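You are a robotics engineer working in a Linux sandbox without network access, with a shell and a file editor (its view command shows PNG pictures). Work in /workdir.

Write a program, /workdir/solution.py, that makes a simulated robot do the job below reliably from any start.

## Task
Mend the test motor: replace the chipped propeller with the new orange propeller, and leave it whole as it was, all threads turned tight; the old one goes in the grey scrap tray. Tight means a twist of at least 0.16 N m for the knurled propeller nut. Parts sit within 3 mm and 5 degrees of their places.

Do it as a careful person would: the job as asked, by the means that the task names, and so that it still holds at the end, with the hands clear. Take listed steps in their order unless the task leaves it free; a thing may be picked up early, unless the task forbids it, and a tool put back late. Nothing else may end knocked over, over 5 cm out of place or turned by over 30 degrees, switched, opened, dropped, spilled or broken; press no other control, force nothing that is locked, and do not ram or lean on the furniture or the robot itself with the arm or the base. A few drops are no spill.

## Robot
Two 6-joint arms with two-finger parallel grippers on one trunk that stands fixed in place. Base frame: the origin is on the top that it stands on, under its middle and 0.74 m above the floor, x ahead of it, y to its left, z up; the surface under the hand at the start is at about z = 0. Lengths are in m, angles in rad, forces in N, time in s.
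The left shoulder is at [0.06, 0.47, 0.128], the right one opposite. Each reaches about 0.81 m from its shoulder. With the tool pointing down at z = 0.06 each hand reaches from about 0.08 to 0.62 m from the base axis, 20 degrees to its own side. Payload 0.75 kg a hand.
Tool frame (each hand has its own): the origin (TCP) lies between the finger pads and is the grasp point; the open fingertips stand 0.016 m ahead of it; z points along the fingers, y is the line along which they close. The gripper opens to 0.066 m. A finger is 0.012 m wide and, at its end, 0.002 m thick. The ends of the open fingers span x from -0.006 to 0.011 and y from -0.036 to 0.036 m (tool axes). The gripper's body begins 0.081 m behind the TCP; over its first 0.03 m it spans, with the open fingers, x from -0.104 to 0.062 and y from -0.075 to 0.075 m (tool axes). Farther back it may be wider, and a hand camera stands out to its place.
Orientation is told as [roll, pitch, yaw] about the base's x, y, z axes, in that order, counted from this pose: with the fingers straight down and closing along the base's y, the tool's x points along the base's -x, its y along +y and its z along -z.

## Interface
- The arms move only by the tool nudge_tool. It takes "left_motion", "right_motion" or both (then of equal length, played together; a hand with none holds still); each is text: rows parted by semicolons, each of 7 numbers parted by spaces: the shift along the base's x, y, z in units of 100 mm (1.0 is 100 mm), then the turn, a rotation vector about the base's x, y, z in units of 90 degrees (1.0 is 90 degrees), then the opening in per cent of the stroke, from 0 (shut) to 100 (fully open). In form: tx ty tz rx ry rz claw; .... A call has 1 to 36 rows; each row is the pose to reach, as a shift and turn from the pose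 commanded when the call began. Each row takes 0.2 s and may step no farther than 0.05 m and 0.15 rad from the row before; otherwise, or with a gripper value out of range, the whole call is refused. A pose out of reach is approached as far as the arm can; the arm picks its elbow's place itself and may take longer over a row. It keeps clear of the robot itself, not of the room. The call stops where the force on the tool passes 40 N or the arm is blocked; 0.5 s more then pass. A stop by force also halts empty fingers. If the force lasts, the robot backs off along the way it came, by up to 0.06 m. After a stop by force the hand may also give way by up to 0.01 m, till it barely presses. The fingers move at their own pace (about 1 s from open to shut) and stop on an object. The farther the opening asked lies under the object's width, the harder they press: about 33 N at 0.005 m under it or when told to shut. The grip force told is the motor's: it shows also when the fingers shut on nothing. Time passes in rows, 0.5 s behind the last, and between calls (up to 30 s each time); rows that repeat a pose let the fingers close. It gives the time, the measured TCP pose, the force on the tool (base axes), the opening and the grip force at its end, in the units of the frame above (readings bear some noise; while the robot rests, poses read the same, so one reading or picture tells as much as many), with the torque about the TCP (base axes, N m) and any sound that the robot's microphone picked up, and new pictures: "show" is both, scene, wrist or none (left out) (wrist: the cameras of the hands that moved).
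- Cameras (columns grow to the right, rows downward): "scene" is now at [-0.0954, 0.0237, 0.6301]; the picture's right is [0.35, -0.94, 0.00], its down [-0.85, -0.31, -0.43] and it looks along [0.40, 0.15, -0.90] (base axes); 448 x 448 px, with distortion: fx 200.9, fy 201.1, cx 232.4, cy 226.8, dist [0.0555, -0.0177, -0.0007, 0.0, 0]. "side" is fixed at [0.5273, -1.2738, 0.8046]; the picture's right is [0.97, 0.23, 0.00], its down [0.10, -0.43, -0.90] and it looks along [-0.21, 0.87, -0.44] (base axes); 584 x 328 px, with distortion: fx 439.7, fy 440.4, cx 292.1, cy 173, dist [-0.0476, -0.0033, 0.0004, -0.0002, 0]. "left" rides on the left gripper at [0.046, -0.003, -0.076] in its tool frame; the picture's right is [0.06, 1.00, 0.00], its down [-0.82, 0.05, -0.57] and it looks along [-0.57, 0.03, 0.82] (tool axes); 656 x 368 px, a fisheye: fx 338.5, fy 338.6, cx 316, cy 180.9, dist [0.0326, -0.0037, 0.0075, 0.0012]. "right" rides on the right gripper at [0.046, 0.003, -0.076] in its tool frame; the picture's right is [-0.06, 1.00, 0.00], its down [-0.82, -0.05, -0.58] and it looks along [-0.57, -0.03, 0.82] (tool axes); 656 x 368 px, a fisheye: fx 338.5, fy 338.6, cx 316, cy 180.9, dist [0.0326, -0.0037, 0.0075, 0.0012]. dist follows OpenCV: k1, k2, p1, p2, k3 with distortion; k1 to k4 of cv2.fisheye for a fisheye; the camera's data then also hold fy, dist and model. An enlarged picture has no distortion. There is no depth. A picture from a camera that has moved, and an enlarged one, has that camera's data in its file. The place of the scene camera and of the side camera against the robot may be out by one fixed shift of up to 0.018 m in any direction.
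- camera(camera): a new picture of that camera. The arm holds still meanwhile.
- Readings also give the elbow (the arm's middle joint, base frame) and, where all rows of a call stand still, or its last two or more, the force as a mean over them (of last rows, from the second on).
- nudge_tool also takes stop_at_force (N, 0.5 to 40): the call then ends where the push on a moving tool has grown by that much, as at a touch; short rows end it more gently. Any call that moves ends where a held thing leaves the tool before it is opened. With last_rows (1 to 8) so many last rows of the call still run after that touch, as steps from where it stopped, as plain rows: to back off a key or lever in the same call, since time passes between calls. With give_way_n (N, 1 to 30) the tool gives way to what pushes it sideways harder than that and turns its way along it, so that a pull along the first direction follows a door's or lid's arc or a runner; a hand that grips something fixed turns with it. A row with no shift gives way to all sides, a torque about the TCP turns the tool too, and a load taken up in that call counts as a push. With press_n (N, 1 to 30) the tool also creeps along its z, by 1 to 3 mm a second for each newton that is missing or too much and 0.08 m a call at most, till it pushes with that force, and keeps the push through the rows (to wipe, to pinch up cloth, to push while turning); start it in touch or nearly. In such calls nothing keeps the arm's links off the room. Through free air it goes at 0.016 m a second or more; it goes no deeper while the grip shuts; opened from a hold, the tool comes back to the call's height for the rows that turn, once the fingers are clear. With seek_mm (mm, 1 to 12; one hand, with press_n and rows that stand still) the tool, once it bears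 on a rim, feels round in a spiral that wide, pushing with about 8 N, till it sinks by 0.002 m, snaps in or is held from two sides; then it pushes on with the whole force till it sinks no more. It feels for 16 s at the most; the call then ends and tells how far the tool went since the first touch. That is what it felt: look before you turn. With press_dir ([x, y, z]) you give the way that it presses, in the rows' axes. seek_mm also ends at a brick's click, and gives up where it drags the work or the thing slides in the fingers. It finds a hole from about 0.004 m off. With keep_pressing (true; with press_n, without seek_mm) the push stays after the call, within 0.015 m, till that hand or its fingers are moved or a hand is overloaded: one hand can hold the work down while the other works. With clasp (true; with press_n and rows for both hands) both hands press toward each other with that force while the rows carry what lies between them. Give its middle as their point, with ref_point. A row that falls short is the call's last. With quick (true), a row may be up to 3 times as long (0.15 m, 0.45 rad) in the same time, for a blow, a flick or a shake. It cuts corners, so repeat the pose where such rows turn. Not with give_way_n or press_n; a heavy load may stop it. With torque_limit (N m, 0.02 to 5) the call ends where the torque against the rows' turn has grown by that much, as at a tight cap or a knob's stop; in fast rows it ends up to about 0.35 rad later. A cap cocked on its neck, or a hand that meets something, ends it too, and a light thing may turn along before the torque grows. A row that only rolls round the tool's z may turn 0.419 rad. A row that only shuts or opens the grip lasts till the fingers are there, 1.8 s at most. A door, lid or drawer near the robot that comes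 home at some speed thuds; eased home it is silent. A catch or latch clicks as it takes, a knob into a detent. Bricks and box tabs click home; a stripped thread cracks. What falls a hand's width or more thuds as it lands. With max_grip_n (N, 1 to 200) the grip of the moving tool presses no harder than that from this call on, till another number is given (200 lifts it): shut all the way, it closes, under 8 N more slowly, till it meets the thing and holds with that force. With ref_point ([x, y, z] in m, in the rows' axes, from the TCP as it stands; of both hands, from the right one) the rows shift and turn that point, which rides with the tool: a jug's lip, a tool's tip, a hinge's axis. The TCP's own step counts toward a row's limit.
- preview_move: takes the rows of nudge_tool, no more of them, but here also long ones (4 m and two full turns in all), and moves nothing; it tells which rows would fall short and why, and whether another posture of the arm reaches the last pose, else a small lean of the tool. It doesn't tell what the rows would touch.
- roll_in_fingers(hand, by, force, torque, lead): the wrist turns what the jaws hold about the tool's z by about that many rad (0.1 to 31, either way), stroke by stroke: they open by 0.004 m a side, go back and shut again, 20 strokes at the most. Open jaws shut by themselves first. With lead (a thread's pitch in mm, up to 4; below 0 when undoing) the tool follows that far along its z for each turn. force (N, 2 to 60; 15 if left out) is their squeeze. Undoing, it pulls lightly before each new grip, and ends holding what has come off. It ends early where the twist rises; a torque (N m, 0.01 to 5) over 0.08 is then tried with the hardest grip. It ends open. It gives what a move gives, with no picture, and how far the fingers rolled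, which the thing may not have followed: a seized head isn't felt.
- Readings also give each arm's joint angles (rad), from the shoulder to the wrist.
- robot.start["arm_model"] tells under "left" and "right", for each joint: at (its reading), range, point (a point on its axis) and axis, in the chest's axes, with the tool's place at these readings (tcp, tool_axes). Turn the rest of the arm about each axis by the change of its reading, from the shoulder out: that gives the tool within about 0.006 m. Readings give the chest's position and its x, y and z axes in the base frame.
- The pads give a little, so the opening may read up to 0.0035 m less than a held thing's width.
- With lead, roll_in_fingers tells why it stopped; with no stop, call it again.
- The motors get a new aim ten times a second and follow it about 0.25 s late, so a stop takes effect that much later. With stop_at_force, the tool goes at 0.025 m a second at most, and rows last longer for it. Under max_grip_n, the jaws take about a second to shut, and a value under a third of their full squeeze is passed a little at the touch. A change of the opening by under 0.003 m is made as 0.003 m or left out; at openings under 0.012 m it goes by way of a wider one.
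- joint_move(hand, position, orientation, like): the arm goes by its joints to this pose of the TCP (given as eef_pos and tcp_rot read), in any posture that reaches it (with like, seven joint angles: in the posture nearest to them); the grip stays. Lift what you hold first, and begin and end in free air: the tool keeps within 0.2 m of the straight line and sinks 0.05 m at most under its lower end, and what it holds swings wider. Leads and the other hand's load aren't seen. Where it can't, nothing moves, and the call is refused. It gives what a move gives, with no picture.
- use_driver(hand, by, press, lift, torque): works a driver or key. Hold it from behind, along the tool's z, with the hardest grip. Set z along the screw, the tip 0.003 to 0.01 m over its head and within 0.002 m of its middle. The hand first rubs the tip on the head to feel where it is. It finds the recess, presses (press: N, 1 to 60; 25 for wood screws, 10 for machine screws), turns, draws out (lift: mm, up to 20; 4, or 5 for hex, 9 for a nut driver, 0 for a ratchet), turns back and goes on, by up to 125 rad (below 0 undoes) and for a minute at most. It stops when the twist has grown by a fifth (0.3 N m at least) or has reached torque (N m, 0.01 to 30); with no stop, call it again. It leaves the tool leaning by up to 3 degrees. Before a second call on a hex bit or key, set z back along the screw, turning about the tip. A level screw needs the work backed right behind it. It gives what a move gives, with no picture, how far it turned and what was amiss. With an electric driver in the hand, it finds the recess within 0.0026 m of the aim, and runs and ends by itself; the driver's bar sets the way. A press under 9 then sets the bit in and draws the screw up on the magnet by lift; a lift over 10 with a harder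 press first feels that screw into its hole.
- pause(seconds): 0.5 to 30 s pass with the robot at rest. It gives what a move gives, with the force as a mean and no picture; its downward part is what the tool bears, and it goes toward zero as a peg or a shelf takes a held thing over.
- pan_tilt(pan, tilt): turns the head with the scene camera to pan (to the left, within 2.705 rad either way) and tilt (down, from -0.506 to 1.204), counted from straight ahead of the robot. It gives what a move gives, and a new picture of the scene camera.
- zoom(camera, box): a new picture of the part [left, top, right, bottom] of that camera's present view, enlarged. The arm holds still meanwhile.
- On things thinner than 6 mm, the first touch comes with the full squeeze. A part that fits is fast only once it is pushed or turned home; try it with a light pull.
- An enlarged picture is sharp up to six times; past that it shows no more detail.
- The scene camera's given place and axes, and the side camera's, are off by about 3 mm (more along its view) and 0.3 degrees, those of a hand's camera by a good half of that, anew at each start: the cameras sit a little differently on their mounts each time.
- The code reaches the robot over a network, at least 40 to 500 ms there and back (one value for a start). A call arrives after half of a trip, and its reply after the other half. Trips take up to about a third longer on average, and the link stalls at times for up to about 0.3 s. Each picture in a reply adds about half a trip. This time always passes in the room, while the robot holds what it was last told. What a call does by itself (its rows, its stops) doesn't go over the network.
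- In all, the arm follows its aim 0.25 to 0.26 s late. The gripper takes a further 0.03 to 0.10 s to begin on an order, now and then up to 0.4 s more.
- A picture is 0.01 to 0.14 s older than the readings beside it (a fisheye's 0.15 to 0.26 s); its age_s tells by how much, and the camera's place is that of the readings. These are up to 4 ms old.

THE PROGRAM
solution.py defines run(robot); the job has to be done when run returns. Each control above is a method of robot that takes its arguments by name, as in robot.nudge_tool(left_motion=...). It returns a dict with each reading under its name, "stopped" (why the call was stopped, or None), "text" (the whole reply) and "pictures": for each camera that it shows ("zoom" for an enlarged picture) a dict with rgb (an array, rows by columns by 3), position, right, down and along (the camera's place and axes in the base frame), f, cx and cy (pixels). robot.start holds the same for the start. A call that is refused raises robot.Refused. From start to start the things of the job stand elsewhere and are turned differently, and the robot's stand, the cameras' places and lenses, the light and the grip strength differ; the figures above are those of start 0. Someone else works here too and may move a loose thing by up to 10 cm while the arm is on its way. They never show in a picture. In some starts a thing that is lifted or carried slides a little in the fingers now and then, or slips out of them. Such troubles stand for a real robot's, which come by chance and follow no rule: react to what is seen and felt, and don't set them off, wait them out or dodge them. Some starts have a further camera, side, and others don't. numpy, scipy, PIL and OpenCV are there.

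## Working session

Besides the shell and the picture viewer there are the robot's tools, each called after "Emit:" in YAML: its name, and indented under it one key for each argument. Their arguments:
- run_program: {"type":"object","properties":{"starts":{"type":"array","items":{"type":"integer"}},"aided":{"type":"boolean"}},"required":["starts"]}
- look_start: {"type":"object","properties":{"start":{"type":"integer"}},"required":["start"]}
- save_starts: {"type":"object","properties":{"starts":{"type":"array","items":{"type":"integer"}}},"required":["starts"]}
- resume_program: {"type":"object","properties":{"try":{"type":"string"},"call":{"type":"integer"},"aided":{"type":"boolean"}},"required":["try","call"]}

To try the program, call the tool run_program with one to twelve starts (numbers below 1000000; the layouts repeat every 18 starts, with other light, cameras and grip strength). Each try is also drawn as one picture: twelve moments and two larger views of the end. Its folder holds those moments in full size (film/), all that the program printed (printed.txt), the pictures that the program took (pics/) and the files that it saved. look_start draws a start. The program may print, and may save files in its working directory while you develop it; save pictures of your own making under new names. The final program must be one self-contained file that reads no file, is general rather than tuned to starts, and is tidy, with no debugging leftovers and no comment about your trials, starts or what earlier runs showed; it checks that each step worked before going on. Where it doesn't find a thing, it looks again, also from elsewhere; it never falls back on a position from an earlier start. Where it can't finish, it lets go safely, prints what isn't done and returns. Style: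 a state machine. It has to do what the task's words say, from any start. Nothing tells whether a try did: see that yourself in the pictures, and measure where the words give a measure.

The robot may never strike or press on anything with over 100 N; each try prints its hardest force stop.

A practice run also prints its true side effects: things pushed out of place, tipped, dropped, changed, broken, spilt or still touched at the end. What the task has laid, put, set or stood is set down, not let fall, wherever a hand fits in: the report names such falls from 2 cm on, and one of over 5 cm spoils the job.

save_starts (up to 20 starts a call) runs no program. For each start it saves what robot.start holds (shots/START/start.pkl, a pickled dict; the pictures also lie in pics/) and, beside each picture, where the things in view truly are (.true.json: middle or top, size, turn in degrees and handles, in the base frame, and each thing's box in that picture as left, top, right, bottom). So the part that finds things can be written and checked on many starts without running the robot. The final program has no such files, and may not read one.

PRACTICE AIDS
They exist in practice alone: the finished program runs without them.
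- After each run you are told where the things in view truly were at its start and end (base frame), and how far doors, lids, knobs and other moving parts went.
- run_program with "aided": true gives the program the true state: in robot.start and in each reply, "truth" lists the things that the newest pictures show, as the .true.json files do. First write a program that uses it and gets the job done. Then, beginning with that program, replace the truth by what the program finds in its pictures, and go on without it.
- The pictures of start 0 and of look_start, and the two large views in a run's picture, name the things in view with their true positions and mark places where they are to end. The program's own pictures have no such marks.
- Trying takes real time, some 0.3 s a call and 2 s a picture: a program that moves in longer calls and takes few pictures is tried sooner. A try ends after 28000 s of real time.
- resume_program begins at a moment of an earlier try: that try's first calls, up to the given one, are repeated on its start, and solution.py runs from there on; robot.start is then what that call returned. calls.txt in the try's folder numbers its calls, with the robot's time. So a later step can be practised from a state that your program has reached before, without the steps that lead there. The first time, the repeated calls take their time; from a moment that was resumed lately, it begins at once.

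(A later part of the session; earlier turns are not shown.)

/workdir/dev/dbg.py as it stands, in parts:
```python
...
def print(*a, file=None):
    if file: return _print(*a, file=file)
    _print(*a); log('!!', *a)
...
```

View /workdir/runs/080_start919/film.png

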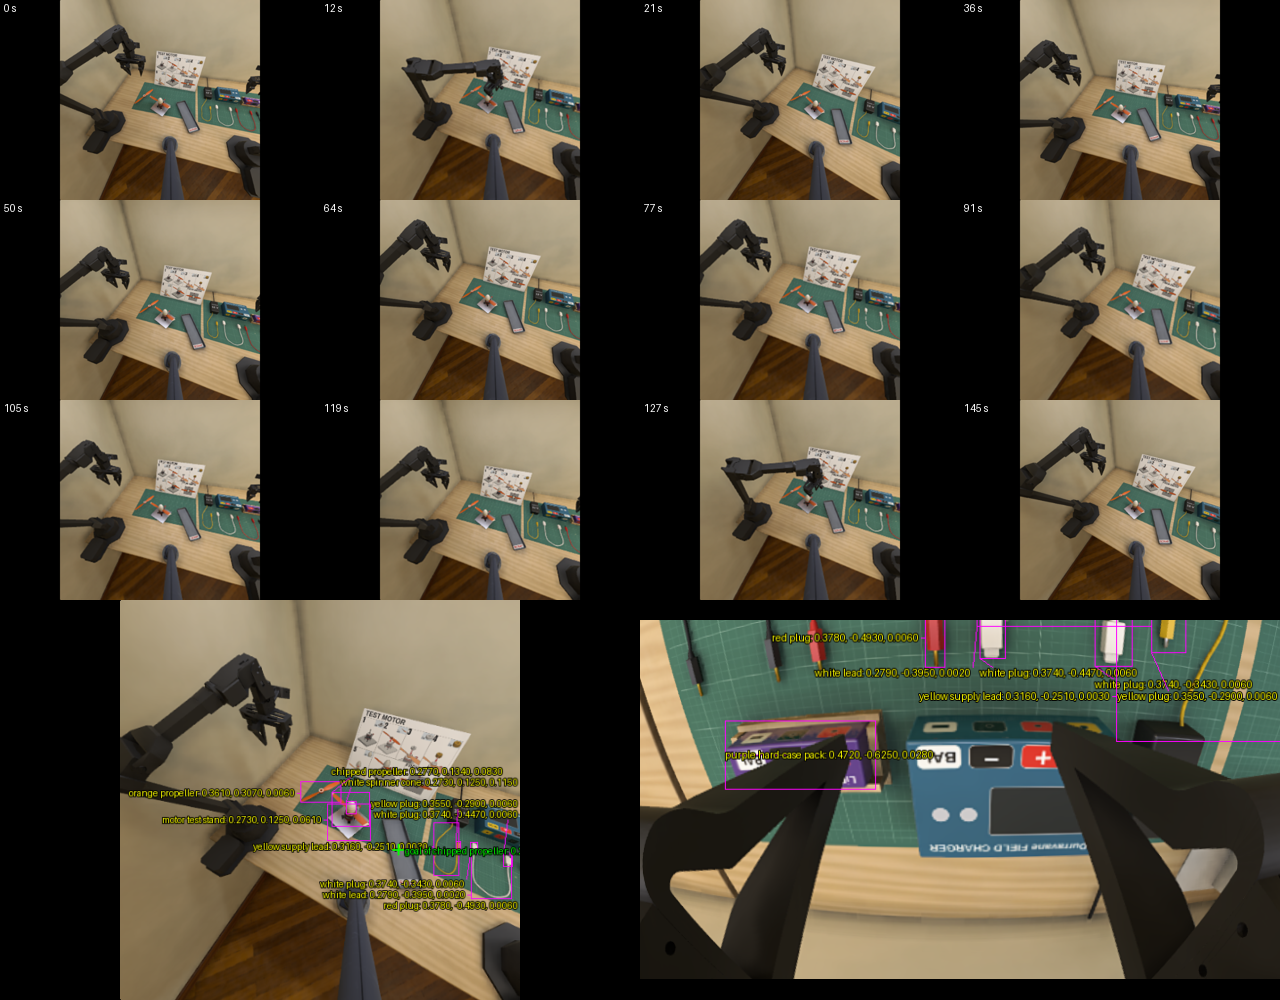

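```bash
cd /workdir; sed -n 1,300p solution.py
```

```text
"""Replace the chipped propeller of the test motor, with the left arm.

The grid of the cutting mat tells where the hand's camera truly is, so all places
are kept in the frame of that grid.  Lengths are in m, angles in rad, forces in N.
"""
import math
from collections import Counter
from dataclasses import dataclass, replace
from enum import Enum, auto
from functools import cache

import cv2
import numpy as np
from scipy.spatial.transform import Rotation

UP = np.array([0.0, 0.0, 1.0])
FINGERS_DOWN = np.diag([-1.0, 1.0, -1.0])


class Trouble(Exception):
    """A step did not work out."""


# ---------------------------------------------------------------- geometry

def turn_by(vector):
    return Rotation.from_rotvec(vector).as_matrix()


def turn_of(matrix):
    return Rotation.from_matrix(matrix).as_rotvec()


def tool_axes(yaw, pitch=0.0):
    """The hand's camera looks toward yaw; pitch swings the fingertips that way, about their closing line."""
    return turn_by(yaw * UP) @ turn_by([0, -pitch, 0]) @ FINGERS_DOWN


def yaw_of(axes):
    return math.atan2(-axes[0, 1], axes[1, 1])


def pitch_of(axes):
    return math.atan2(-axes[2, 0], -axes[2, 2])


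def heading(yaw):
    return np.array([math.cos(yaw), math.sin(yaw), 0.0])


def unit(vectors):
    return vectors / (np.linalg.norm(vectors, axis=-1, keepdims=True) + 1e-12)


def bearing(vector):
    return math.atan2(vector[1], vector[0])


def nearest(angle, to=0.0, period=2 * math.pi):
    return to + (angle - to + period / 2) % period - period / 2


def at(place, z):
    return np.array([place[0], place[1], z], float)


def apart(a, b):
    return math.hypot(a[0] - b[0], a[1] - b[1])


def box_gap(points, place, yaw, box):
    """How far the nearest point is from a level box (half length, half width, bottom, top); below zero inside."""
    half_length, half_width, bottom, top = box
    local = (points - at(place, place[2] + (bottom + top) / 2)) @ turn_by(yaw * UP)
    beyond = np.abs(local) - [half_length, half_width, (top - bottom) / 2]
    return float(np.min(np.linalg.norm(np.maximum(beyond, 0), axis=1) + np.minimum(beyond.max(1), 0)))


def robust_fit(residuals, scale, prior, start=None):
    """Least squares that shrugs off outliers; the unknowns are drawn toward zero by their prior."""
    pull = 1 / np.asarray(prior, float) ** 2
    x = np.zeros(len(pull)) if start is None else np.array(start, float)
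    for k in range(8):
        r = residuals(x)
        slope = np.column_stack([(residuals(x + 1e-5 * e) - r) / 1e-5 for e in np.eye(len(x))])
        weight = 1 / (1 + (r / (scale * max(1.0, 4 / (1 + k)))) ** 2) ** 2 / scale ** 2
        weighted = (slope * weight[:, None]).T
        x -= np.linalg.solve(weighted @ slope + np.diag(pull), weighted @ r + pull * x)
    return x, residuals(x)


# ---------------------------------------------------------------- cameras

class View:
    """A picture with its lens and the camera's pose."""

    def __init__(self, picture):
        self.rgb = np.asarray(picture["rgb"])
        self.size = np.array(self.rgb.shape[1::-1])
        self.place = np.array(picture["position"], float)
        u, _, vt = np.linalg.svd(np.column_stack([picture[k] for k in ("right", "down", "along")]))
        self.axes = u @ vt
        self.focal = np.array([picture["f"], picture.get("fy", picture["f"])], float)
        self.centre = np.array([picture["cx"], picture["cy"]], float)
        self.model = picture.get("model")
        self.dist = picture.get("dist")
        self.tone = 50 * np.log(self.rgb.astype(np.float32) + 12)

    def pixels(self, points):
        """Pixels of points given in the camera's axes."""
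        x, y, z = np.moveaxis(points, -1, 0)
        if self.model == "fisheye":
            r = np.hypot(x, y) + 1e-12
            t = np.arctan2(r, z)
            gain = t * np.polyval([*self.dist[3::-1], 1], t * t) / r
            u, v = x * gain, y * gain
        else:
            u, v = x / np.maximum(z, 1e-4), y / np.maximum(z, 1e-4)
            if self.model:
                k1, k2, p1, p2, k3 = self.dist
                r2 = np.minimum(u * u + v * v, 3.0)
                gain = np.polyval([k3, k2, k1, 1], r2)
                u, v = (u * gain + 2 * p1 * u * v + p2 * (r2 + 2 * u * u),
                        v * gain + 2 * p2 * u * v + p1 * (r2 + 2 * v * v))
        return np.stack([u, v], -1) * self.focal + self.centre

    def project(self, points):
        return self.pixels((np.asarray(points, float) - self.place) @ self.axes)

    def rays(self, pixels):
        """Unit directions of pixels, found by walking along the lens model."""
        slopes = np.zeros_like(pixels, float)
        for _ in range(30):
            rays = np.column_stack([slopes, np.ones(len(slopes))])
            slopes += (pixels - self.pixels(rays)) / self.focal
        return unit(rays) @ self.axes.T

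    def shows(self, pixels, margin=0):
        return np.all((pixels >= margin) & (pixels <= self.size - 1 - margin), axis=-1)

    def along_ray(self, points, z):
        """The points at height z that look the same as the given ones."""
        rays = points - self.place
        return self.place + rays * (z - self.place[2]) / rays[..., 2:]

    def outline(self, points, tangents):
        """Pixels and unit normals of points on a curve."""
        pixels = self.project(points)
        step = unit(self.project(points + 1e-4 * tangents) - pixels)
        return pixels, np.column_stack([step[:, 1], -step[:, 0]])


def sample(image, pixels, border=cv2.BORDER_REPLICATE):
    pixels = np.asarray(pixels, np.float32)
    return cv2.remap(image, pixels[..., 0], pixels[..., 1], cv2.INTER_LINEAR, borderMode=border)


class Plan:
    """A level square, on which pictures are drawn as seen from above."""

    def __init__(self, view, centre, half, cell):
        self.cell = cell
        steps = np.arange(-round(half / cell), round(half / cell) + 1) * cell
        self.x, self.y = np.meshgrid(centre[0] + steps, centre[1] + steps, indexing="ij")
        self.z = centre[2]
        self.pixels = view.project(np.dstack([self.x, self.y, np.full_like(self.x, self.z)]))
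        self.seen = view.shows(self.pixels)

    def draw(self, image):
        return sample(image, self.pixels)

    def distance(self, place):
        return np.hypot(self.x - place[0], self.y - place[1])

    def best(self, score):
        k = np.unravel_index(score.argmax(), score.shape)
        return np.array([self.x[k], self.y[k], self.z]), float(score[k])


def is_green(rgb):
    r, g, b = cv2.split(cv2.GaussianBlur(rgb.astype(np.float32), (0, 0), 1.2) + 2)
    return (g > 1.17 * r) & (g > b) & (b > 0.5 * g) & (g > 25)


# ---------------------------------------------------------------- the mat's grid

FINE, COARSE = 0.01, 0.05


def grid_lines(view):
    """Two layers: how much lighter the mat is than its surroundings, and where it shows."""
    mask = cv2.erode(is_green(view.rgb).astype(np.uint8), np.ones((5, 5), np.uint8)).astype(np.float32)
    grey = view.rgb.astype(np.float32).sum(2) + 10
    base = cv2.GaussianBlur(grey * mask, (0, 0), 4) / (cv2.GaussianBlur(mask, (0, 0), 4) + 1e-4)
    return np.dstack([np.clip(grey / (base + 1e-3) - 1, -0.15, 0.25) * mask, mask])


def grid_patches(view, lines, on_mat, cells):
    """Windowed patches of the mat from above: middle, x values, y values and line pattern."""
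    middle = np.round(view.place + view.axes[:, 2] * view.place[2] * 0.6, 3)
    plan = Plan(view, at(middle, 0), 0.24, 0.001)
    both = plan.draw(lines) * (plan.seen & on_mat(plan.x, plan.y))[..., None]
    window = np.outer(*[np.hanning(cells + 2)[1:-1]] * 2)
    starts = range(0, len(both) - cells, cells // 2)
    for i in starts:
        for j in starts:
            pattern, weight = (both[i:i + cells, j:j + cells, k] * window for k in (0, 1))
            total = weight.sum()
            if total > 0.45 * window.sum():
                xs, ys = plan.x[i:i + cells, 0], plan.y[0, j:j + cells]
                middle = np.array([weight.sum(1) @ xs, weight.sum(0) @ ys, 0]) / total
                yield middle, xs, ys, (pattern - weight * pattern.sum() / total) / total


def on_table(view, change, rays):
    """Where rays meet the table, once the camera is shifted and turned by change."""
    place, rays = view.place + change[:3], rays @ (turn_by(change[3:]) @ view.axes).T
    return place[:2] - rays[:, :2] * (place[2] / rays[:, 2])[:, None]


def move_view(view, change):
    view.place, view.axes = view.place + change[:3], turn_by(change[3:]) @ view.axes


def match_line_spacing(view, lines, on_mat):
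    """Set the camera's height and axes by the spacing and direction of the lines."""
    sweep, found = np.arange(-24.0, 25.0), []
    for middle, xs, ys, pattern in grid_patches(view, lines, on_mat, 56):
        for axis in (0, 1):
            fx, fy = sweep + (axis == 0) / FINE, sweep + (axis == 1) / FINE
            power = np.abs(np.exp(-2j * np.pi * np.outer(fx, xs)) @ pattern @ np.exp(-2j * np.pi * np.outer(ys, fy)))
            i, j = np.unravel_index(power.argmax(), power.shape)
            if 0 < min(i, j) and max(i, j) < len(sweep) - 1 and power[i, j] > 0.002:
                found.append([*middle, axis, fx[i] + peak_offset(*power[i - 1:i + 2, j]),
                              fy[j] + peak_offset(*power[i, j - 1:j + 2])])
    if len(found) < 8:
        return False
    found = np.array(found)
    pick = np.arange(len(found)), found[:, 3].astype(int)
    rays = [(found[:, :3] + step - view.place) @ view.axes for step in ([0, 0, 0], [0.002, 0, 0], [0, 0.002, 0])]

    def residuals(x):
        here, along_x, along_y = (on_table(view, np.r_[0, 0, x], r)[pick] / (0.002 * FINE) for r in rays)
        return np.r_[along_x - here - found[:, 4], along_y - here - found[:, 5]]

    move_view(view, np.r_[0, 0, robust_fit(residuals, 1.5, [0.015, 0.1, 0.1, 0.1])[0]])
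    return True


def match_line_places(view, lines, on_mat):
    """Move the camera till the fine lines lie on whole centimetres; gives the share that does."""
    patches = list(grid_patches(view, lines, on_mat, 36))
    if len(patches) < 25:
        return 0.0
    middles = np.array([patch[0] for patch in patches])
    waves = np.array([[pattern.sum(1) @ np.exp(2j * np.pi * xs / FINE), pattern.sum(0) @ np.exp(2j * np.pi * ys / FINE)]
                      for _, xs, ys, pattern in patches])
    weight = np.minimum(np.abs(waves) / (np.median(np.abs(waves)) + 1e-12), 1.3)
    common = np.angle((np.exp(1j * np.angle(waves)) * weight).sum(0)) * FINE / (2 * np.pi)
    wanted = middles[:, :2] - np.angle(waves) * FINE / (2 * np.pi) + common
    rays = (middles - view.place) @ view.axes
    change, left = robust_fit(lambda x: (nearest(on_table(view, x, rays) - wanted, 0, FINE) * weight).ravel(),
                              0.0004, [0.02, 0.02, 0.01, 0.05, 0.05, 0.05])
    move_view(view, change - np.r_[common, 0, 0, 0, 0])
    return float(np.mean(np.abs(left) < 0.0008 * weight.ravel()))


def match_coarse_lines(view, lines, on_mat):
    """Shift the camera by whole fine cells till the bold lines lie on multiples of their spacing; in doubt by none."""
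    count = round(COARSE / FINE)
    votes = np.zeros((2, count))
    for _, xs, ys, pattern in grid_patches(view, lines, on_mat, 36):
        for axis, (values, profile) in enumerate(((xs, pattern.sum(1)), (ys, pattern.sum(0)))):
            line = np.round(values / FINE).astype(int)
            close = np.abs(values / FINE - line) < 0.16
            np.add.at(votes[axis], line[close] % count, profile[close])
    votes[:, 0] += 0.25 * np.abs(votes[:, 0])
    view.place = view.place - at(votes.argmax(1) * FINE, 0)


def register(view, on_mat):
    """Correct a view's pose by the grid, at once or by way of the lines' spacing; else it stays as it was."""
    place, axes, lines = view.place, view.axes, grid_lines(view)
    best, pose = 0.78, None
    for rounds in (0, 2):
        view.place, view.axes = place, axes
        if best < 0.92 and all(match_line_spacing(view, lines, on_mat) for _ in range(rounds)):
            share = [match_line_places(view, lines, on_mat) for _ in range(3)][-1]
            if share > best:
                best, pose = share, (view.place, view.axes)
    view.place, view.axes = pose or (place, axes)
    if pose:
        match_coarse_lines(view, lines, on_mat)
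        view.place = at(nearest(view.place[:2], place[:2], COARSE), view.place[2])
    return pose is not None


# ---------------------------------------------------------------- edges and shapes

def peak_offset(before, peak, after):
```

```bash
cd /workdir; sed -n 912,1022p solution.py; sed -n 1624,1692p solution.py; cd runs/080_start919/pics; python3 -c "
import cv2,numpy as np
a=[cv2.imread(f) for f in ['011_left.png','021_left.png','031_left.png','041_left.png']]
cv2.imwrite('/tmp/a.png',np.vstack([np.hstack(a[:2]),np.hstack(a[2:])]))"
```

```text
class Eyes:
    """The hand's camera and the scene camera, with their pictures put into the grid's frame."""

    def __init__(self, robot, arm):
        self.robot, self.arm = robot, arm
        self.lens = View(robot.start["pictures"][arm.side])
        self.told_mount = arm.axes.T @ (self.lens.place - arm.place)
        self.mount, self.mount_axes, self.mount_fit = self.told_mount, arm.axes.T @ self.lens.axes, 0.0
        self.head, self.head_shift, self.head_turn = None, np.zeros(3), np.eye(3)
        self.mat = np.array([[-1.0, -1.0], [1.0, 1.0]])
        self.fixed = False
        self.measure_mount(self.lens, arm.place, arm.axes)

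    def on_mat(self, x, y):
        return (x > self.mat[0, 0]) & (x < self.mat[1, 0]) & (y > self.mat[0, 1]) & (y < self.mat[1, 1])

    def measure_mount(self, view, place, axes):
        """Learn where the camera sits on the hand from where it shows the open fingers."""
        if self.arm.width > FULL_GAP - 0.0005:
            for guess in 0.003 * np.vstack([np.zeros(3), np.eye(3), -np.eye(3)]):
                offset, share = finger_offset(view, place + axes @ guess, axes)
                if share > self.mount_fit:
                    self.mount, self.mount_fit = self.told_mount - guess - offset, share

    def hand_view(self, picture):
        """A picture of the hand's camera, posed by the arm's known error; and the tool's pose as read."""
        view, arm = View(picture), self.arm
        axes = arm.read_axes if "dist" not in picture else view.axes @ self.mount_axes.T
        place = view.place - axes @ self.told_mount
        if "dist" in picture and self.mount_fit < 0.9:
            self.measure_mount(view, place, axes)
        view.place = place + arm.place_error + arm.axes_error @ axes @ self.mount
        view.axes = arm.axes_error @ view.axes
        return view, place, axes

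    def look(self):
        """A picture from the hand; where it shows the grid, the arm learns its true pose from it."""
        side = self.arm.side
        self.arm.come_to_rest()
        view, place, axes = self.hand_view(self.robot.camera(camera=side)["pictures"][side])
        self.fixed = register(view, self.on_mat)
        if self.fixed:
            true_axes = view.axes @ self.mount_axes.T
            self.arm.axes_error = true_axes @ axes.T
            self.arm.place_error = view.place - true_axes @ self.mount - place
        return view

    def zoom(self, camera, wide, point, half):
        middle = wide.project(point)
        half = half * wide.focal[0] / np.linalg.norm(point - wide.place)
        half = np.clip(half, wide.size[0] / 12, wide.size[1] / 2 - 1)
        middle = np.clip(middle, half, wide.size - half)
        box = [int(x) for x in (*middle - half, *middle + half)]
        return self.robot.zoom(camera=camera, box=box)["pictures"]["zoom"]

    def close_up(self, point, half=0.024):
        """An enlarged picture from the hand."""
        self.arm.come_to_rest()
        self.lens.place, self.lens.axes = self.arm.place + self.arm.axes @ self.mount, self.arm.axes @ self.mount_axes
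        return self.hand_view(self.zoom(self.arm.side, self.lens, point, half))[0]

    def head_view(self, picture):
        view = View(picture)
        view.place, view.axes = view.place + self.head_shift, self.head_turn @ view.axes
        return view

    def turn_head(self, pan, tilt):
        self.head_shift, self.head_turn = np.zeros(3), np.eye(3)
        self.head = View(self.robot.pan_tilt(pan=pan, tilt=tilt)["pictures"]["scene"])

    def overview(self, point=BENCH, half=BENCH_HALF):
        """An enlarged picture from the head."""
        return self.head_view(self.zoom("scene", self.head, point, half))

    def correct_head(self, view, shift, turn):
        """Shift and turn a picture from the head, and all that follow."""
        self.head_shift, self.head_turn = self.head_shift + shift, turn @ self.head_turn
        for each in (view, self.head):
            each.place, each.axes = each.place + shift, turn @ each.axes

    def register_head(self, view):
        place, axes = view.place, view.axes
        found = register(view, self.on_mat)
        shift, turn = view.place - place, view.axes @ axes.T
        view.place, view.axes = place, axes
        self.correct_head(view, shift, turn)
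        return found

    def find_mat(self, view, near):
        """Note the bounds of the mat round a place; gives a plan with the room that is free on it."""
        plan = Plan(view, BENCH, 0.42, 0.003)
        green = (plan.draw(is_green(view.rgb).astype(np.float32)) > 0.5) & plan.seen
        green = cv2.morphologyEx(green.astype(np.uint8), cv2.MORPH_OPEN, np.ones((3, 3), np.uint8))
        labels = cv2.connectedComponents(green, connectivity=4)[1]
        counts = np.bincount(labels[(plan.distance(near) < 0.2) & (green > 0)], minlength=2)
        if counts.max() < 500:
            raise Trouble("the mat does not show")
        mat = labels == counts.argmax()
        self.mat = np.array([[f(plan.x[mat]), f(plan.y[mat])] for f in (np.min, np.max)]) + [[-0.006], [0.006]]
        free = (green & self.on_mat(plan.x, plan.y)).astype(np.uint8)
        free = cv2.morphologyEx(free, cv2.MORPH_CLOSE, np.ones((3, 3), np.uint8))
        plan.room = cv2.distanceTransform(free, cv2.DIST_L2, 5) * plan.cell
        return plan


# ---------------------------------------------------------------- the job

REST = np.array([0.26, 0.42, 0.30])
OTHER_REST = np.array([0.28, -0.42, 0.28])
PINCH = np.array([0.003, 0.0, 0.0174])   # the fingertips' middle, in the tool's axes
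TRAVEL_HEIGHT, HOVER_HEIGHT = 0.185, 0.15
    def over_motor(self, height, yaw, pitch, aside=np.zeros(3)):
        """Hover with the fingertips, or what they hold, over the shaft."""
        arm = self.arm
        place = at(self.stand, height) + aside - tool_axes(yaw, pitch) @ (self.hold if self.held else PINCH) * [1, 1, 0]
        if apart(arm.place, place) > 0.02 or abs(arm.joints[ROLL] - arm.roll_for(place, yaw)) > 0.5:
            self.travel(at(place, max(height, TRAVEL_HEIGHT)), yaw, pitch)
        arm.settle(place, arm.reaching(place, yaw, pitch, limit=STRETCH + 0.008), within=0.003, height=0.005)

    # ---- the states

    def survey(self, _):
        """Clear the view, then find the stand and the mat."""
        arm, eyes = self.arm, self.eyes
        self.park_other_arm()
        if not self.held:
            arm.grip(FULL_GAP)
        self.rest()
        tries = (self.visits[State.SURVEY, None] - 1) % 4
        eyes.turn_head(0.33 + 0.15 * math.sin(2 * tries), 1.0 - 0.05 * tries)
        view = eyes.overview()
        stand, yaw, _ = find_plate(view, BENCH, 0.26)
        eyes.find_mat(view, stand)
        eyes.register_head(view)
        stand, yaw, share = find_plate(view, stand, 0.04)
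        blades, orange = blade_direction(view, at(stand, BLADE_HEIGHT)) if self.stance is None else (self.blade_yaw, 1)
        if share < 0.3 or orange < 0.4:
            raise Trouble("the motor does not show")
        self.stand, self.blade_yaw = at(stand, 0), nearest(yaw, blades, math.pi / 2)
        self.plan = eyes.find_mat(view, self.stand)
        arm.place_error = at(eyes.head_shift, 0)
        self.choose_stance()
        over = at(self.stand, 0.23) if self.held else at(self.stand, 0.2) - 0.03 * heading(self.stance[0])
        self.travel(over, *self.stance)
        near = eyes.look()
        place, yaw, share = find_plate(near, self.stand, 0.08)
        if not eyes.fixed or share < 0.3:
            raise Trouble("the hand's camera does not show the stand on its mat")
        eyes.correct_head(view, at(place - self.stand, 0), np.eye(3))
        self.stand, self.blade_yaw = at(place, 0), nearest(yaw, self.blade_yaw, math.pi / 2)
        self.plan, self.lock_sides = eyes.find_mat(view, self.stand), find_lock(near, self.stand, self.blade_yaw)
        self.choose_stance()
        if self.tray is None:
            self.old.yaw = self.blade_yaw
            self.see_propeller(self.new, view)
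            self.see_tray(view, at([0.28, 0.0], TRAY_RIM), 0.3)
        self.surveyed, self.home = True, None

    def park_other_arm(self):
        other = Arm(self.robot, "right")
        other.come_to_rest()
        if other.place[1] > OTHER_REST[1] + 0.07:
            shift = OTHER_REST - other.place
            if other.send([(shift * k / 16, np.zeros(3), 100) for k in range(1, 17)]):
                raise Trouble("the right arm could not get out of the way")

    def see_tray(self, view, guess, span):
        place, yaw, share = find_rectangle(view, guess, span, TRAY_HALVES, np.arange(0, math.pi, 0.04), 0.002)
        if share < 0.4:
            raise Trouble("the tray does not show")
        self.tray = place, yaw

    def see_propeller(self, part, view):
        for guess in propeller_candidates(view, at(BENCH, part.height / 2), 0.32):
            top, score = find_ring(view, part.rings, at(guess, part.height), 0.02, cell=0.0007)
            if score > 0.6:
                part.place, part.yaw = at(top, 0), blade_direction(view, at(top, part.height / 2))[0]
                return
        raise Trouble(f"the {part.name} does not show")
```

View /tmp/a.png

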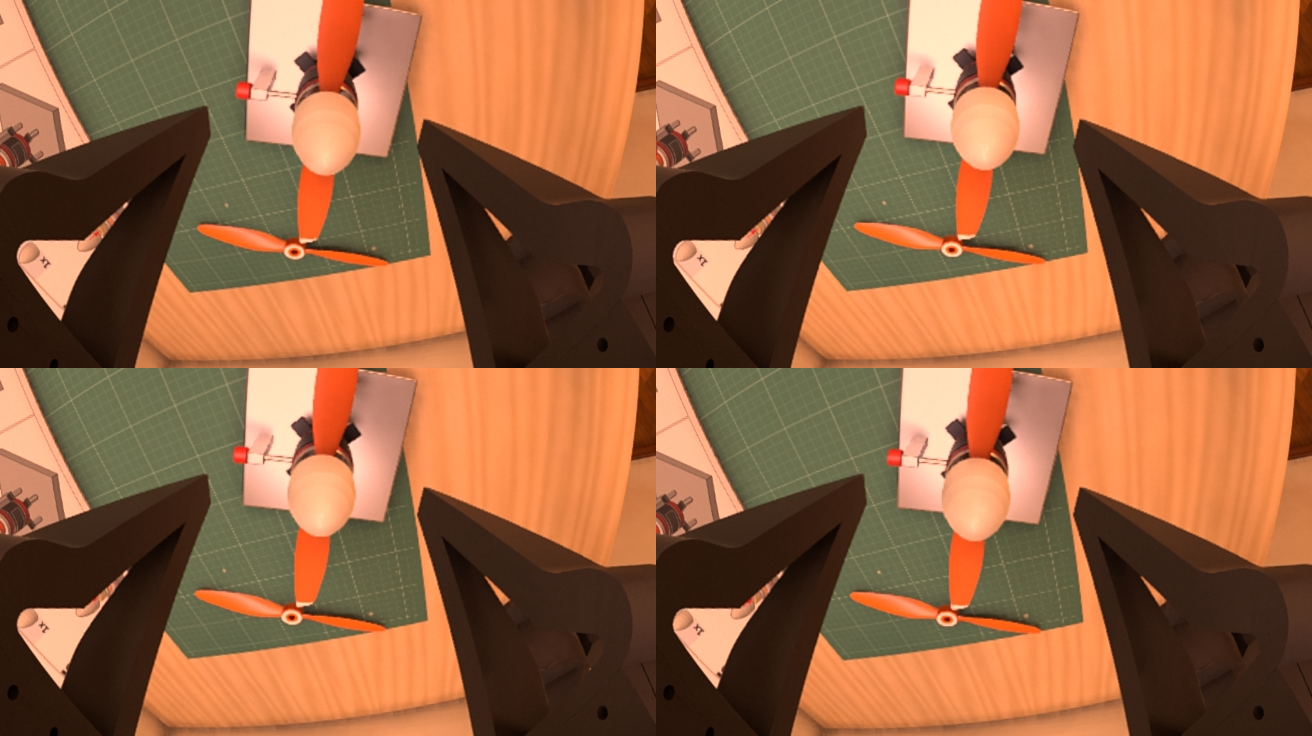

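```bash
cd /workdir; sed -n 346,645p solution.py
```

```text
def edge_field(view, plan):
    """Edge directions from above, as vectors of the doubled angle whose length levels off at one."""
    image = cv2.GaussianBlur(plan.draw(view.tone), (0, 0), 1.3)
    gx, gy = (cv2.Sobel(image, cv2.CV_32F, j, i, scale=1.3 / 8) for i, j in ((1, 0), (0, 1)))
    strength = ((gx * gx + gy * gy).sum(2) + 4) / (plan.seen + np.float32(1e-9))
    return (gx * gx - gy * gy).sum(2) / strength, (2 * gx * gy).sum(2) / strength


def mean_over(layer, cell, points, weights=1.0):
    """For each place of a plan, the weighted mean of a layer over points laid round that place."""
    half = int(np.abs(points[:, :2]).max() / cell) + 3
    kernel = np.zeros((2 * half + 1,) * 2, np.float32)
    np.add.at(kernel, tuple((np.round(points[:, :2] / cell).astype(int) + half).T), weights / len(points))
    return cv2.filter2D(np.float32(layer), -1, cv2.GaussianBlur(kernel, (0, 0), 0.6), borderType=cv2.BORDER_CONSTANT)


def votes(field, cell, points, tangents):
    """For each place of a plan, how well an outline round it follows the edges (up to one)."""
    x, y = tangents[:, 0], tangents[:, 1]
    return mean_over(field[0], cell, points, y * y - x * x) + mean_over(field[1], cell, points, -2 * x * y)


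# ---------------------------------------------------------------- finding things

PLATE_HALF, PLATE_TOP = 0.0635, 0.012
BLADE_HEIGHT, SHAFT_TIP, TIP_RADIUS = 0.083, 0.122, 0.00295
TRAY_HALVES, TRAY_RIM, TRAY_FLOOR = (0.134, 0.0415), 0.022, 0.004
SPINNER_SHAPE = np.array([[0, 19.9], [8, 19.6], [16, 19.3], [22, 17.3], [28, 15.2], [33, 13.9], [38, 11.5],
                          [42, 8.8], [45, 6.0], [47, 3.2], [48, 0]]) / 1000
BLADE_SHAPE = np.array([[20, 6.6], [40, 10.5], [55, 11.5], [70, 11.1], [90, 9.2], [105, 6.5]]) / 1000
FINGER_SHAPE = np.array([[11.4, 43.6, 0.6], [8.9, 33, 17.4], [-1.3, 33, 17.4], [-6.3, 33, -12.1]]) / 1000


def orangeness(rgb):
    r, g, b = cv2.split(cv2.GaussianBlur(rgb.astype(np.float32), (0, 0), 0.7) + 4)
    return np.clip((r / g - 1.42) / 0.2, 0, 1) * (g > 1.1 * b) * (r > 60)


def redness(rgb):
    r, g, b = cv2.split(cv2.GaussianBlur(rgb.astype(np.float32), (0, 0), 0.7) + 4)
    return ((r > 2 * g) & (g < 1.25 * b) & (r > 60)).astype(np.float32)


def greyness(rgb):
    r, g, b = cv2.split(cv2.GaussianBlur(rgb.astype(np.float32), (0, 0), 1.0) + 4)
    return ((r > 0.85 * g) & (r < 1.55 * b)).astype(np.float32)


def tint_round(view, bore, radius):
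    """Green over red and blue over green on the face round a bore."""
    r, g, b = np.median(sample(view.rgb, view.project(circles(bore, [radius])[0])[None])[0], 0) + 4.0
    return np.array([g / r, b / g])


def is_black(rgb):
    return (cv2.GaussianBlur(rgb, (0, 0), 1.0).max(2) < 85) & ~is_green(rgb)


def finger_offset(view, place, axes):
    """Where the open fingers show, in the tool's axes, against where they should; and how well they fit."""
    def model(x):
        sides = []
        for side in (1, -1):
            points, tangents = polyline(FINGER_SHAPE * [1, side, 1], (25, 25, 35))
            sides.append(view.outline(place + (points + x) @ axes.T, -side * tangents @ axes.T))
        return tuple(np.vstack(part) for part in zip(*sides))

    return fit_edges(view, model, [0.003] * 3, (12, 6, 3, 2), rising=True)


def find_rectangle(view, guess, span, halves, yaws, cell, solid=False):
    """The best level, grey rectangle near a guess: its middle, its yaw and the share of its edges that shows.

    Of a solid one, the lower edges that face the camera count as well.
    """
    def edges(middle, yaw):
        points, tangents = rectangle(middle, yaw, *halves)
        facing = (np.cross(tangents, UP) * (view.place - points)).sum(1) > 0.15 * view.place[2]
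        lower = facing & solid
        return np.vstack([points, points[lower] * [1, 1, 0]]), np.vstack([tangents, tangents[lower]])

    plan = Plan(view, guess, span + math.hypot(*halves) + 0.02, cell)
    field, grey, found = edge_field(view, plan), plan.draw(greyness(view.rgb)), []
    for yaw in yaws:
        inside = np.vstack([rectangle(np.zeros(3), yaw, halves[0] - k, halves[1] - k)[0] for k in (0.008, 0.02)])
        points, tangents = edges(guess, yaw)
        score = votes(field, cell, view.along_ray(points, guess[2]) - guess, tangents)
        score = score + 0.3 * mean_over(grey, cell, inside)
        found.append((*plan.best(np.where(plan.distance(guess) <= span, score, -1)), yaw))
    middle, _, yaw = max(found, key=lambda entry: entry[1])
    points, tangents = edges(middle, yaw)

    def model(x):
        turn = turn_by(x[2] * UP).T
        return view.outline((points - middle) @ turn + middle + at(x, 0), tangents @ turn)

    x, share = fit_edges(view, model, [0.005, 0.005, 0.05], (5, 3, 2))
    return middle + at(x, 0), yaw + x[2], share


def find_plate(view, guess, span, yaw=None):
    """The middle and yaw of the stand's plate, and the share of its edges that shows."""
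    halves, guess = (PLATE_HALF, PLATE_HALF), at(guess, PLATE_TOP)
    if yaw is None:
        guess, yaw, _ = find_rectangle(view, guess, span, halves, np.radians(np.arange(0, 90, 4)), 0.002, True)
        span = 0.02
    return find_rectangle(view, guess, span, halves, yaw + np.radians(np.arange(-6, 7, 1.5)), 0.001, True)


def find_lock(view, stand, yaw):
    """The side of the stand on which the red knob of the motor's lock shows; both sides, if it doesn't show."""
    sides = yaw + np.array([-1, 1]) * math.pi / 2
    knobs = [circles(at(stand + 0.057 * heading(side), 0.057), [0.002, 0.005])[0] for side in sides]
    red = sample(redness(view.rgb), view.project(knobs)).mean(1)
    return sides[red >= red.max() - 0.05]


def blade_points(yaw, radii):
    return np.outer(np.r_[radii, -np.asarray(radii)], heading(yaw))


def blade_direction(view, hub):
    """The yaw of the blades round a hub, and how fully orange they show along it.

    What is black may be a finger in front of a blade, so it counts neither for nor against.
    """
    def mean_at(layer, points, yaws):
        pixels = view.project(hub + points @ Rotation.from_rotvec(-np.outer(yaws, UP)).as_matrix())
        return (sample(layer, pixels) * view.shows(pixels)).mean(1)

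    orange, yaws = orangeness(view.rgb), np.radians(np.arange(0, 180, 1.0))
    fullness = mean_at(orange, blade_points(0, np.arange(0.035, 0.09, 0.002)), yaws)
    yaws = yaws[fullness.argmax()] + np.radians(np.arange(-18, 18, 0.2))
    blade = np.array([[r, k * np.interp(r, *BLADE_SHAPE.T), 0]
                      for r in np.arange(0.024, 0.1, 0.003) for k in np.linspace(-0.97, 0.97, 25)])
    evidence = orange - (1 - orange) * ~is_black(view.rgb)
    return yaws[mean_at(evidence, np.vstack([blade, -blade]), yaws).argmax()], float(fullness.max())


def propeller_candidates(view, guess, span, count=5):
    """Middles of the long orange things on the table, the likeliest first."""
    plan = Plan(view, guess, span + 0.15, 0.002)
    orange, score = plan.draw(orangeness(view.rgb)) * plan.seen, -1
    for yaw in np.radians(np.arange(0, 180, 3)):
        blades = blade_points(yaw, np.arange(0.02, 0.112, 0.002))
        beside = heading(yaw + math.pi / 2) * 0.02
        beyond = np.tile(blade_points(yaw, np.arange(0.12, 0.14, 0.002)), (5, 1))
        around = np.vstack([blades + beside, blades - beside, beyond])
        score = np.maximum(score, mean_over(orange, plan.cell, blades) - mean_over(orange, plan.cell, around))
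    score = np.where(plan.distance(guess) <= span, score, -1)
    for _ in range(count):
        place, best = plan.best(score)
        if best > 0.3:
            yield place
        score[plan.distance(place) < 0.06] = -1


def ring_votes(view, radii, guess, span, cell):
    plan = Plan(view, guess, span + max(radii) + 5 * cell, cell)
    score = votes(edge_field(view, plan), cell, *circles(np.zeros(3), radii, 360))
    return plan.best(np.where(plan.distance(guess) <= span, score, -1))


def find_ring(view, radii, guess, span, slack=0.0, cell=0.00025):
    """The middle of a level ring near a guess whose height is known within slack, and how well it fits."""
    heights = guess[2] + 0.002 * np.arange(-round(slack / 0.002), round(slack / 0.002) + 1)
    middle, score = max((ring_votes(view, radii, view.along_ray(guess, z), span, cell) for z in heights),
                        key=lambda entry: entry[1])
    reach = max(2, round(0.0005 * view.focal[0] / np.linalg.norm(middle - view.place)))
    x, _ = fit_edges(view, lambda x: view.outline(*circles(middle + x, radii)),
                     [0.003, 0.003, max(slack, 1e-5)], (reach + 1, reach))
    return middle + x, score


def ring_on_shaft(view, radii, axis, heights):
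    """The height at which a ring sits on the shaft, and how well it fits."""
    middle, score = max((ring_votes(view, radii, at(axis, z), 0.0003, 0.00025) for z in heights),
                        key=lambda entry: entry[1])
    x, _ = fit_edges(view, lambda x: view.outline(*circles(middle + x, radii)), [0.0002, 0.0002, 0.002], (4, 3))
    return middle[2] + x[2], score


def ring_tilt(view, radii, middle, hinge):
    """The middle of a ring that may be tilted about a hinge, and that tilt."""
    points, tangents = circles(np.zeros(3), radii)

    def model(x):
        turn = turn_by(x[3] * hinge).T
        return view.outline(middle + x[:3] + points @ turn, tangents @ turn)

    x, _ = fit_edges(view, model, [0.003, 0.003, 0.003, 0.2], (8, 5, 3))
    return middle + x[:3], x[3]


@cache
def ring_edges(bore, radius, height):
    """The edges of a thick ring seen from over its x axis: points, tangents, and which lie inside its outline."""
    top, hole, under = (circles(UP * z / 2, [r], 60) for z, r in ((height, radius), (height, bore), (-height, radius)))
    sides = [polyline(np.array([[0, y, -height / 2], [0, y, height / 2]]), [round(10 * height / radius)])
             for y in (-radius, radius)]
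    near = top[0][:, 0] > 0
    points, tangents = (np.vstack(each) for each in zip(top, hole, (under[0][near], under[1][near]), *sides))
    return points, tangents, np.r_[near, np.ones(60), np.zeros(len(points) - 120)]


def middle_height(shape, tilt):
    """How high the middle of a ring (bore, radius, height) is over its lowest point."""
    return shape[1] * abs(math.sin(tilt)) + shape[2] / 2 * abs(math.cos(tilt))


def tipped_edges(view, shape, place, yaw, tilt):
    """Points and tangents on a ring whose axis is tilted toward a yaw, and how much each counts."""
    middle, axis = place + middle_height(shape, tilt) * UP, math.sin(tilt) * heading(yaw) + math.cos(tilt) * UP
    sight, (points, tangents, inside) = unit(view.place - middle), ring_edges(*shape)
    axis = math.copysign(1, axis @ sight) * axis
    side = unit(np.cross(axis, sight))
    frame = np.array([np.cross(side, axis), side, axis])
    return middle + points @ frame, tangents @ frame, np.where(inside, axis @ sight, 1)


def find_tipped(view, shape, guess, span, slack, cell):
    """A ring that leans or stands on its rim near a place on the floor: its place, yaw and tilt, and its fit."""
    plan = Plan(view, guess + shape[1] * UP, span + 0.025, cell)
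    field = edge_field(view, plan)

    def best(near, span, yaw, tilt):
        points, tangents, weights = tipped_edges(view, shape, near, yaw, tilt)
        points, ahead = (view.along_ray(points + step * tangents, plan.z) for step in (0, 1e-4))
        weights = weights * np.linalg.norm(ahead - points, axis=1)
        score = votes(field, cell, points - near, unit(ahead - points) * np.sqrt(weights / weights.mean())[:, None])
        place, score = plan.best(np.where(plan.distance(near) <= span, score, -1))
        return at(place, near[2]), yaw, tilt, score

    poses = [(yaw, tilt) for tilt in (0.55, 1.05) for yaw in np.arange(16) * math.pi / 8]
    poses += [(yaw, math.pi / 2) for yaw in np.arange(12) * math.pi / 12]
    place, yaw, tilt, _ = max((best(guess, span, *pose) for pose in poses), key=lambda entry: entry[3])
    reach = max(2, round(0.001 * view.focal[0] / np.linalg.norm(place - view.place)))

    def model(x):
        return view.outline(*tipped_edges(view, shape, place + x[:3], yaw + x[3], tilt + x[4])[:2])

    x, _ = fit_edges(view, model, [0.003, 0.003, max(slack, 1e-5), 0.2, 0.1], (reach + 1, reach))
    return best(place + x[:3], cell, yaw + x[3], tilt + x[4])


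def countersink(view, middle, bore):
    """How clearly a second edge shows round a bore."""
    radii = bore + np.arange(-14, 86) * 0.00005
    spokes = circles(np.zeros(3), [1.0])[0][:, None] * radii[:, None]
    tones = sample(cv2.GaussianBlur(view.tone, (0, 0), 0.8), view.project(middle + spokes))
    edges = np.linalg.norm(tones[:, 4:] - tones[:, :-4], axis=2)
    near, face = edges[:, :44], edges[:, 54:]
    second = np.where(np.abs(np.arange(44) - near.argmax(1)[:, None]) > 8, near, 0)
    return float(np.median(second.max(1) - face.max(1)))


def spinner_outline(view, top):
    """Pixels and outward normals of the outline of a spinner with its point at top."""
    depth = SPINNER_SHAPE[-1, 0]
    surface = np.vstack([circles(UP * (z - depth), [r], 90)[0] for z, r in SPINNER_SHAPE])
    pixels = view.project(top + surface)
    normals = circles(np.zeros(3), [1.0], 90)[0][:, :2]
    return pixels[(pixels @ normals.T).argmax(0)], normals


def find_spinner(view, guess, span, slack=0.0):
    """The point of an upright spinner near a guess whose height is known within slack, and how well it fits."""
    pixels, _ = spinner_outline(view, guess)
    middle = guess - UP * SPINNER_SHAPE[-1, 0] / 2
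    rim = view.along_ray(view.place + view.rays(pixels), middle[2])
    sides = np.roll(rim, -3, 0) - np.roll(rim, 3, 0)
    plan = Plan(view, middle, span + 0.045, 0.0007)
    score = votes(edge_field(view, plan), plan.cell, rim - middle, unit(sides))
    score += 0.5 * mean_over(plan.draw(greyness(view.rgb)), plan.cell, 0.8 * (rim - middle))
    top = at(plan.best(np.where(plan.distance(middle) <= span, score, -1))[0], guess[2])
    x, share = fit_edges(view, lambda x: spinner_outline(view, top + x), [0.003, 0.003, max(slack, 1e-5)], (10, 6, 4))
    return top + x, share


def likeness(before, after, place, half):
    """How alike two pictures show the edges round a place (up to one)."""
    plans = [(view, Plan(view, place, half, 0.001)) for view in (before, after)]
    a, b = (np.ravel(edge_field(view, plan)) for view, plan in plans)
    return float(a @ b / np.linalg.norm(a) / np.linalg.norm(b))


# ---------------------------------------------------------------- the arm

JOINTS = [0, 1, 3, 4, 5, 6]
SHOULDER, ELBOW, ROLL = 1, 2, 5
ROLL_RANGE = 3.03
FULL_GAP = 0.066
STRETCH = 0.585          # the wrist's distance from the shoulder up to which the arm steers well
FOLDED = 0.22            # nearer than this, the hand may meet the arm's own base
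LINK_LENGTH = 0.303      # of the upper arm and of the forearm
HAND_LENGTH = 0.2        # from the wrist to the TCP
```

```bash
cd /workdir; ls shots | wc -l; ls shots | tr '\n' ' ' | cut -c1-800; echo; ls runs | wc -l; ls dev; nproc; cat runs/080_start919/pics/011_left.json; python3 -c "
import cv2,numpy as np
a=cv2.imread('runs/080_start919/pics/011_left.png')[...,::-1]
for y,x in ((50,120),(180,240),(200,380),(260,220)):
    m=np.median(a[y-8:y+8,x-8:x+8].reshape(-1,3),0);print(m,m[1]/m[0],m[2]/m[1])
"
```

```text
18
0 1 10 11 12 13 14 15 16 17 2 3 4 5 6 7 8 9 

324
005_start0.npy
005_start4.npy
018_start0.views.pkl
a10.py
a11.py
a2.py
a3.py
a4.py
a5.py
a6.py
a7.py
a8.py
a9.py
b1.py
b2.py
b3.py
b4.py
b5.py
b6.py
b7.py
b8.py
base.py
build.sh
cam.py
dbg.py
e1.py
e10.py
e11.py
e12.py
e13.py
e14.py
e15.py
e16.py
e17.py
e18.py
e19.py
e2.py
e20.py
e21.py
e22.py
e23.py
e24.py
e25.py
e26.py
e3.py
e4.py
e5.py
e6.py
e7.py
e8.py
e9.py
ed.py
edges.py
f_creep.py
f_drop.py
f_end.py
f_flip.py
f_joint.py
f_loop.py
f_stop.py
final_v1.py
final_v2.py
final_v3.py
final_v4.py
grid.py
hand.py
hand2.py
jobl.py
lp.sh
mc_a.txt
mc_b.txt
mont.py
off.py
ring.py
rings.pkl
sh.sh
show.py
sink.pkl
sinks.sh
sol
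sol.py
sol_bak1
sol_bak2
sol_bak3
sol_bak4
sol_bak5
sol_bak6
sol_bak7
sol_bak8
st.sh
t1.py
t2.py
t3.py
t4.py
t5.py
t6.py
t_a.py
t_blade.py
t_blade2.py
t_blk.py
t_coarse.py
t_col.py
t_creep.py
t_crook.py
t_cs.py
t_h.py
t_h2.py
t_knob.py
t_knob2.py
t_knob3.py
t_like.py
t_lock.py
t_map.py
t_mc.py
t_mc2.py
t_mount.py
t_mount2.py
t_mount3.py
t_mv.py
t_p.py
t_r1.py
t_r2.py
t_r3.py
t_reg.py
t_rim0.py
t_rim1.py
t_ring.py
t_s2.py
t_same.py
t_shaft.py
t_sink.py
t_tip.py
t_tip2.py
t_tip3.py
t_tip4.py
t_ts.py
t_w2.py
t_wa.py
t_wall.py
t_width.py
tmp_603.png
tmp_m.png
2
{"position": [0.2494, 0.0488, 0.2731], "right": [-0.9412, 0.3379, -0.0006], "down": [0.2759, 0.7694, 0.5762], "along": [0.1951, 0.5421, -0.8174], "f": 338.5, "cx": 316.0, "cy": 180.9, "fy": 338.6, "dist": [0.0326, -0.0037, 0.0075, 0.0012], "model": "fisheye", "age_s": 0.224}[108. 111.  78.] 1.0277777777777777 0.7027027027027027
[106. 108.  76.] 1.0188679245283019 0.7037037037037037
[95. 95. 64.] 1.0 0.6736842105263158
[ 97. 101.  71.] 1.041237113402062 0.7029702970297029
```

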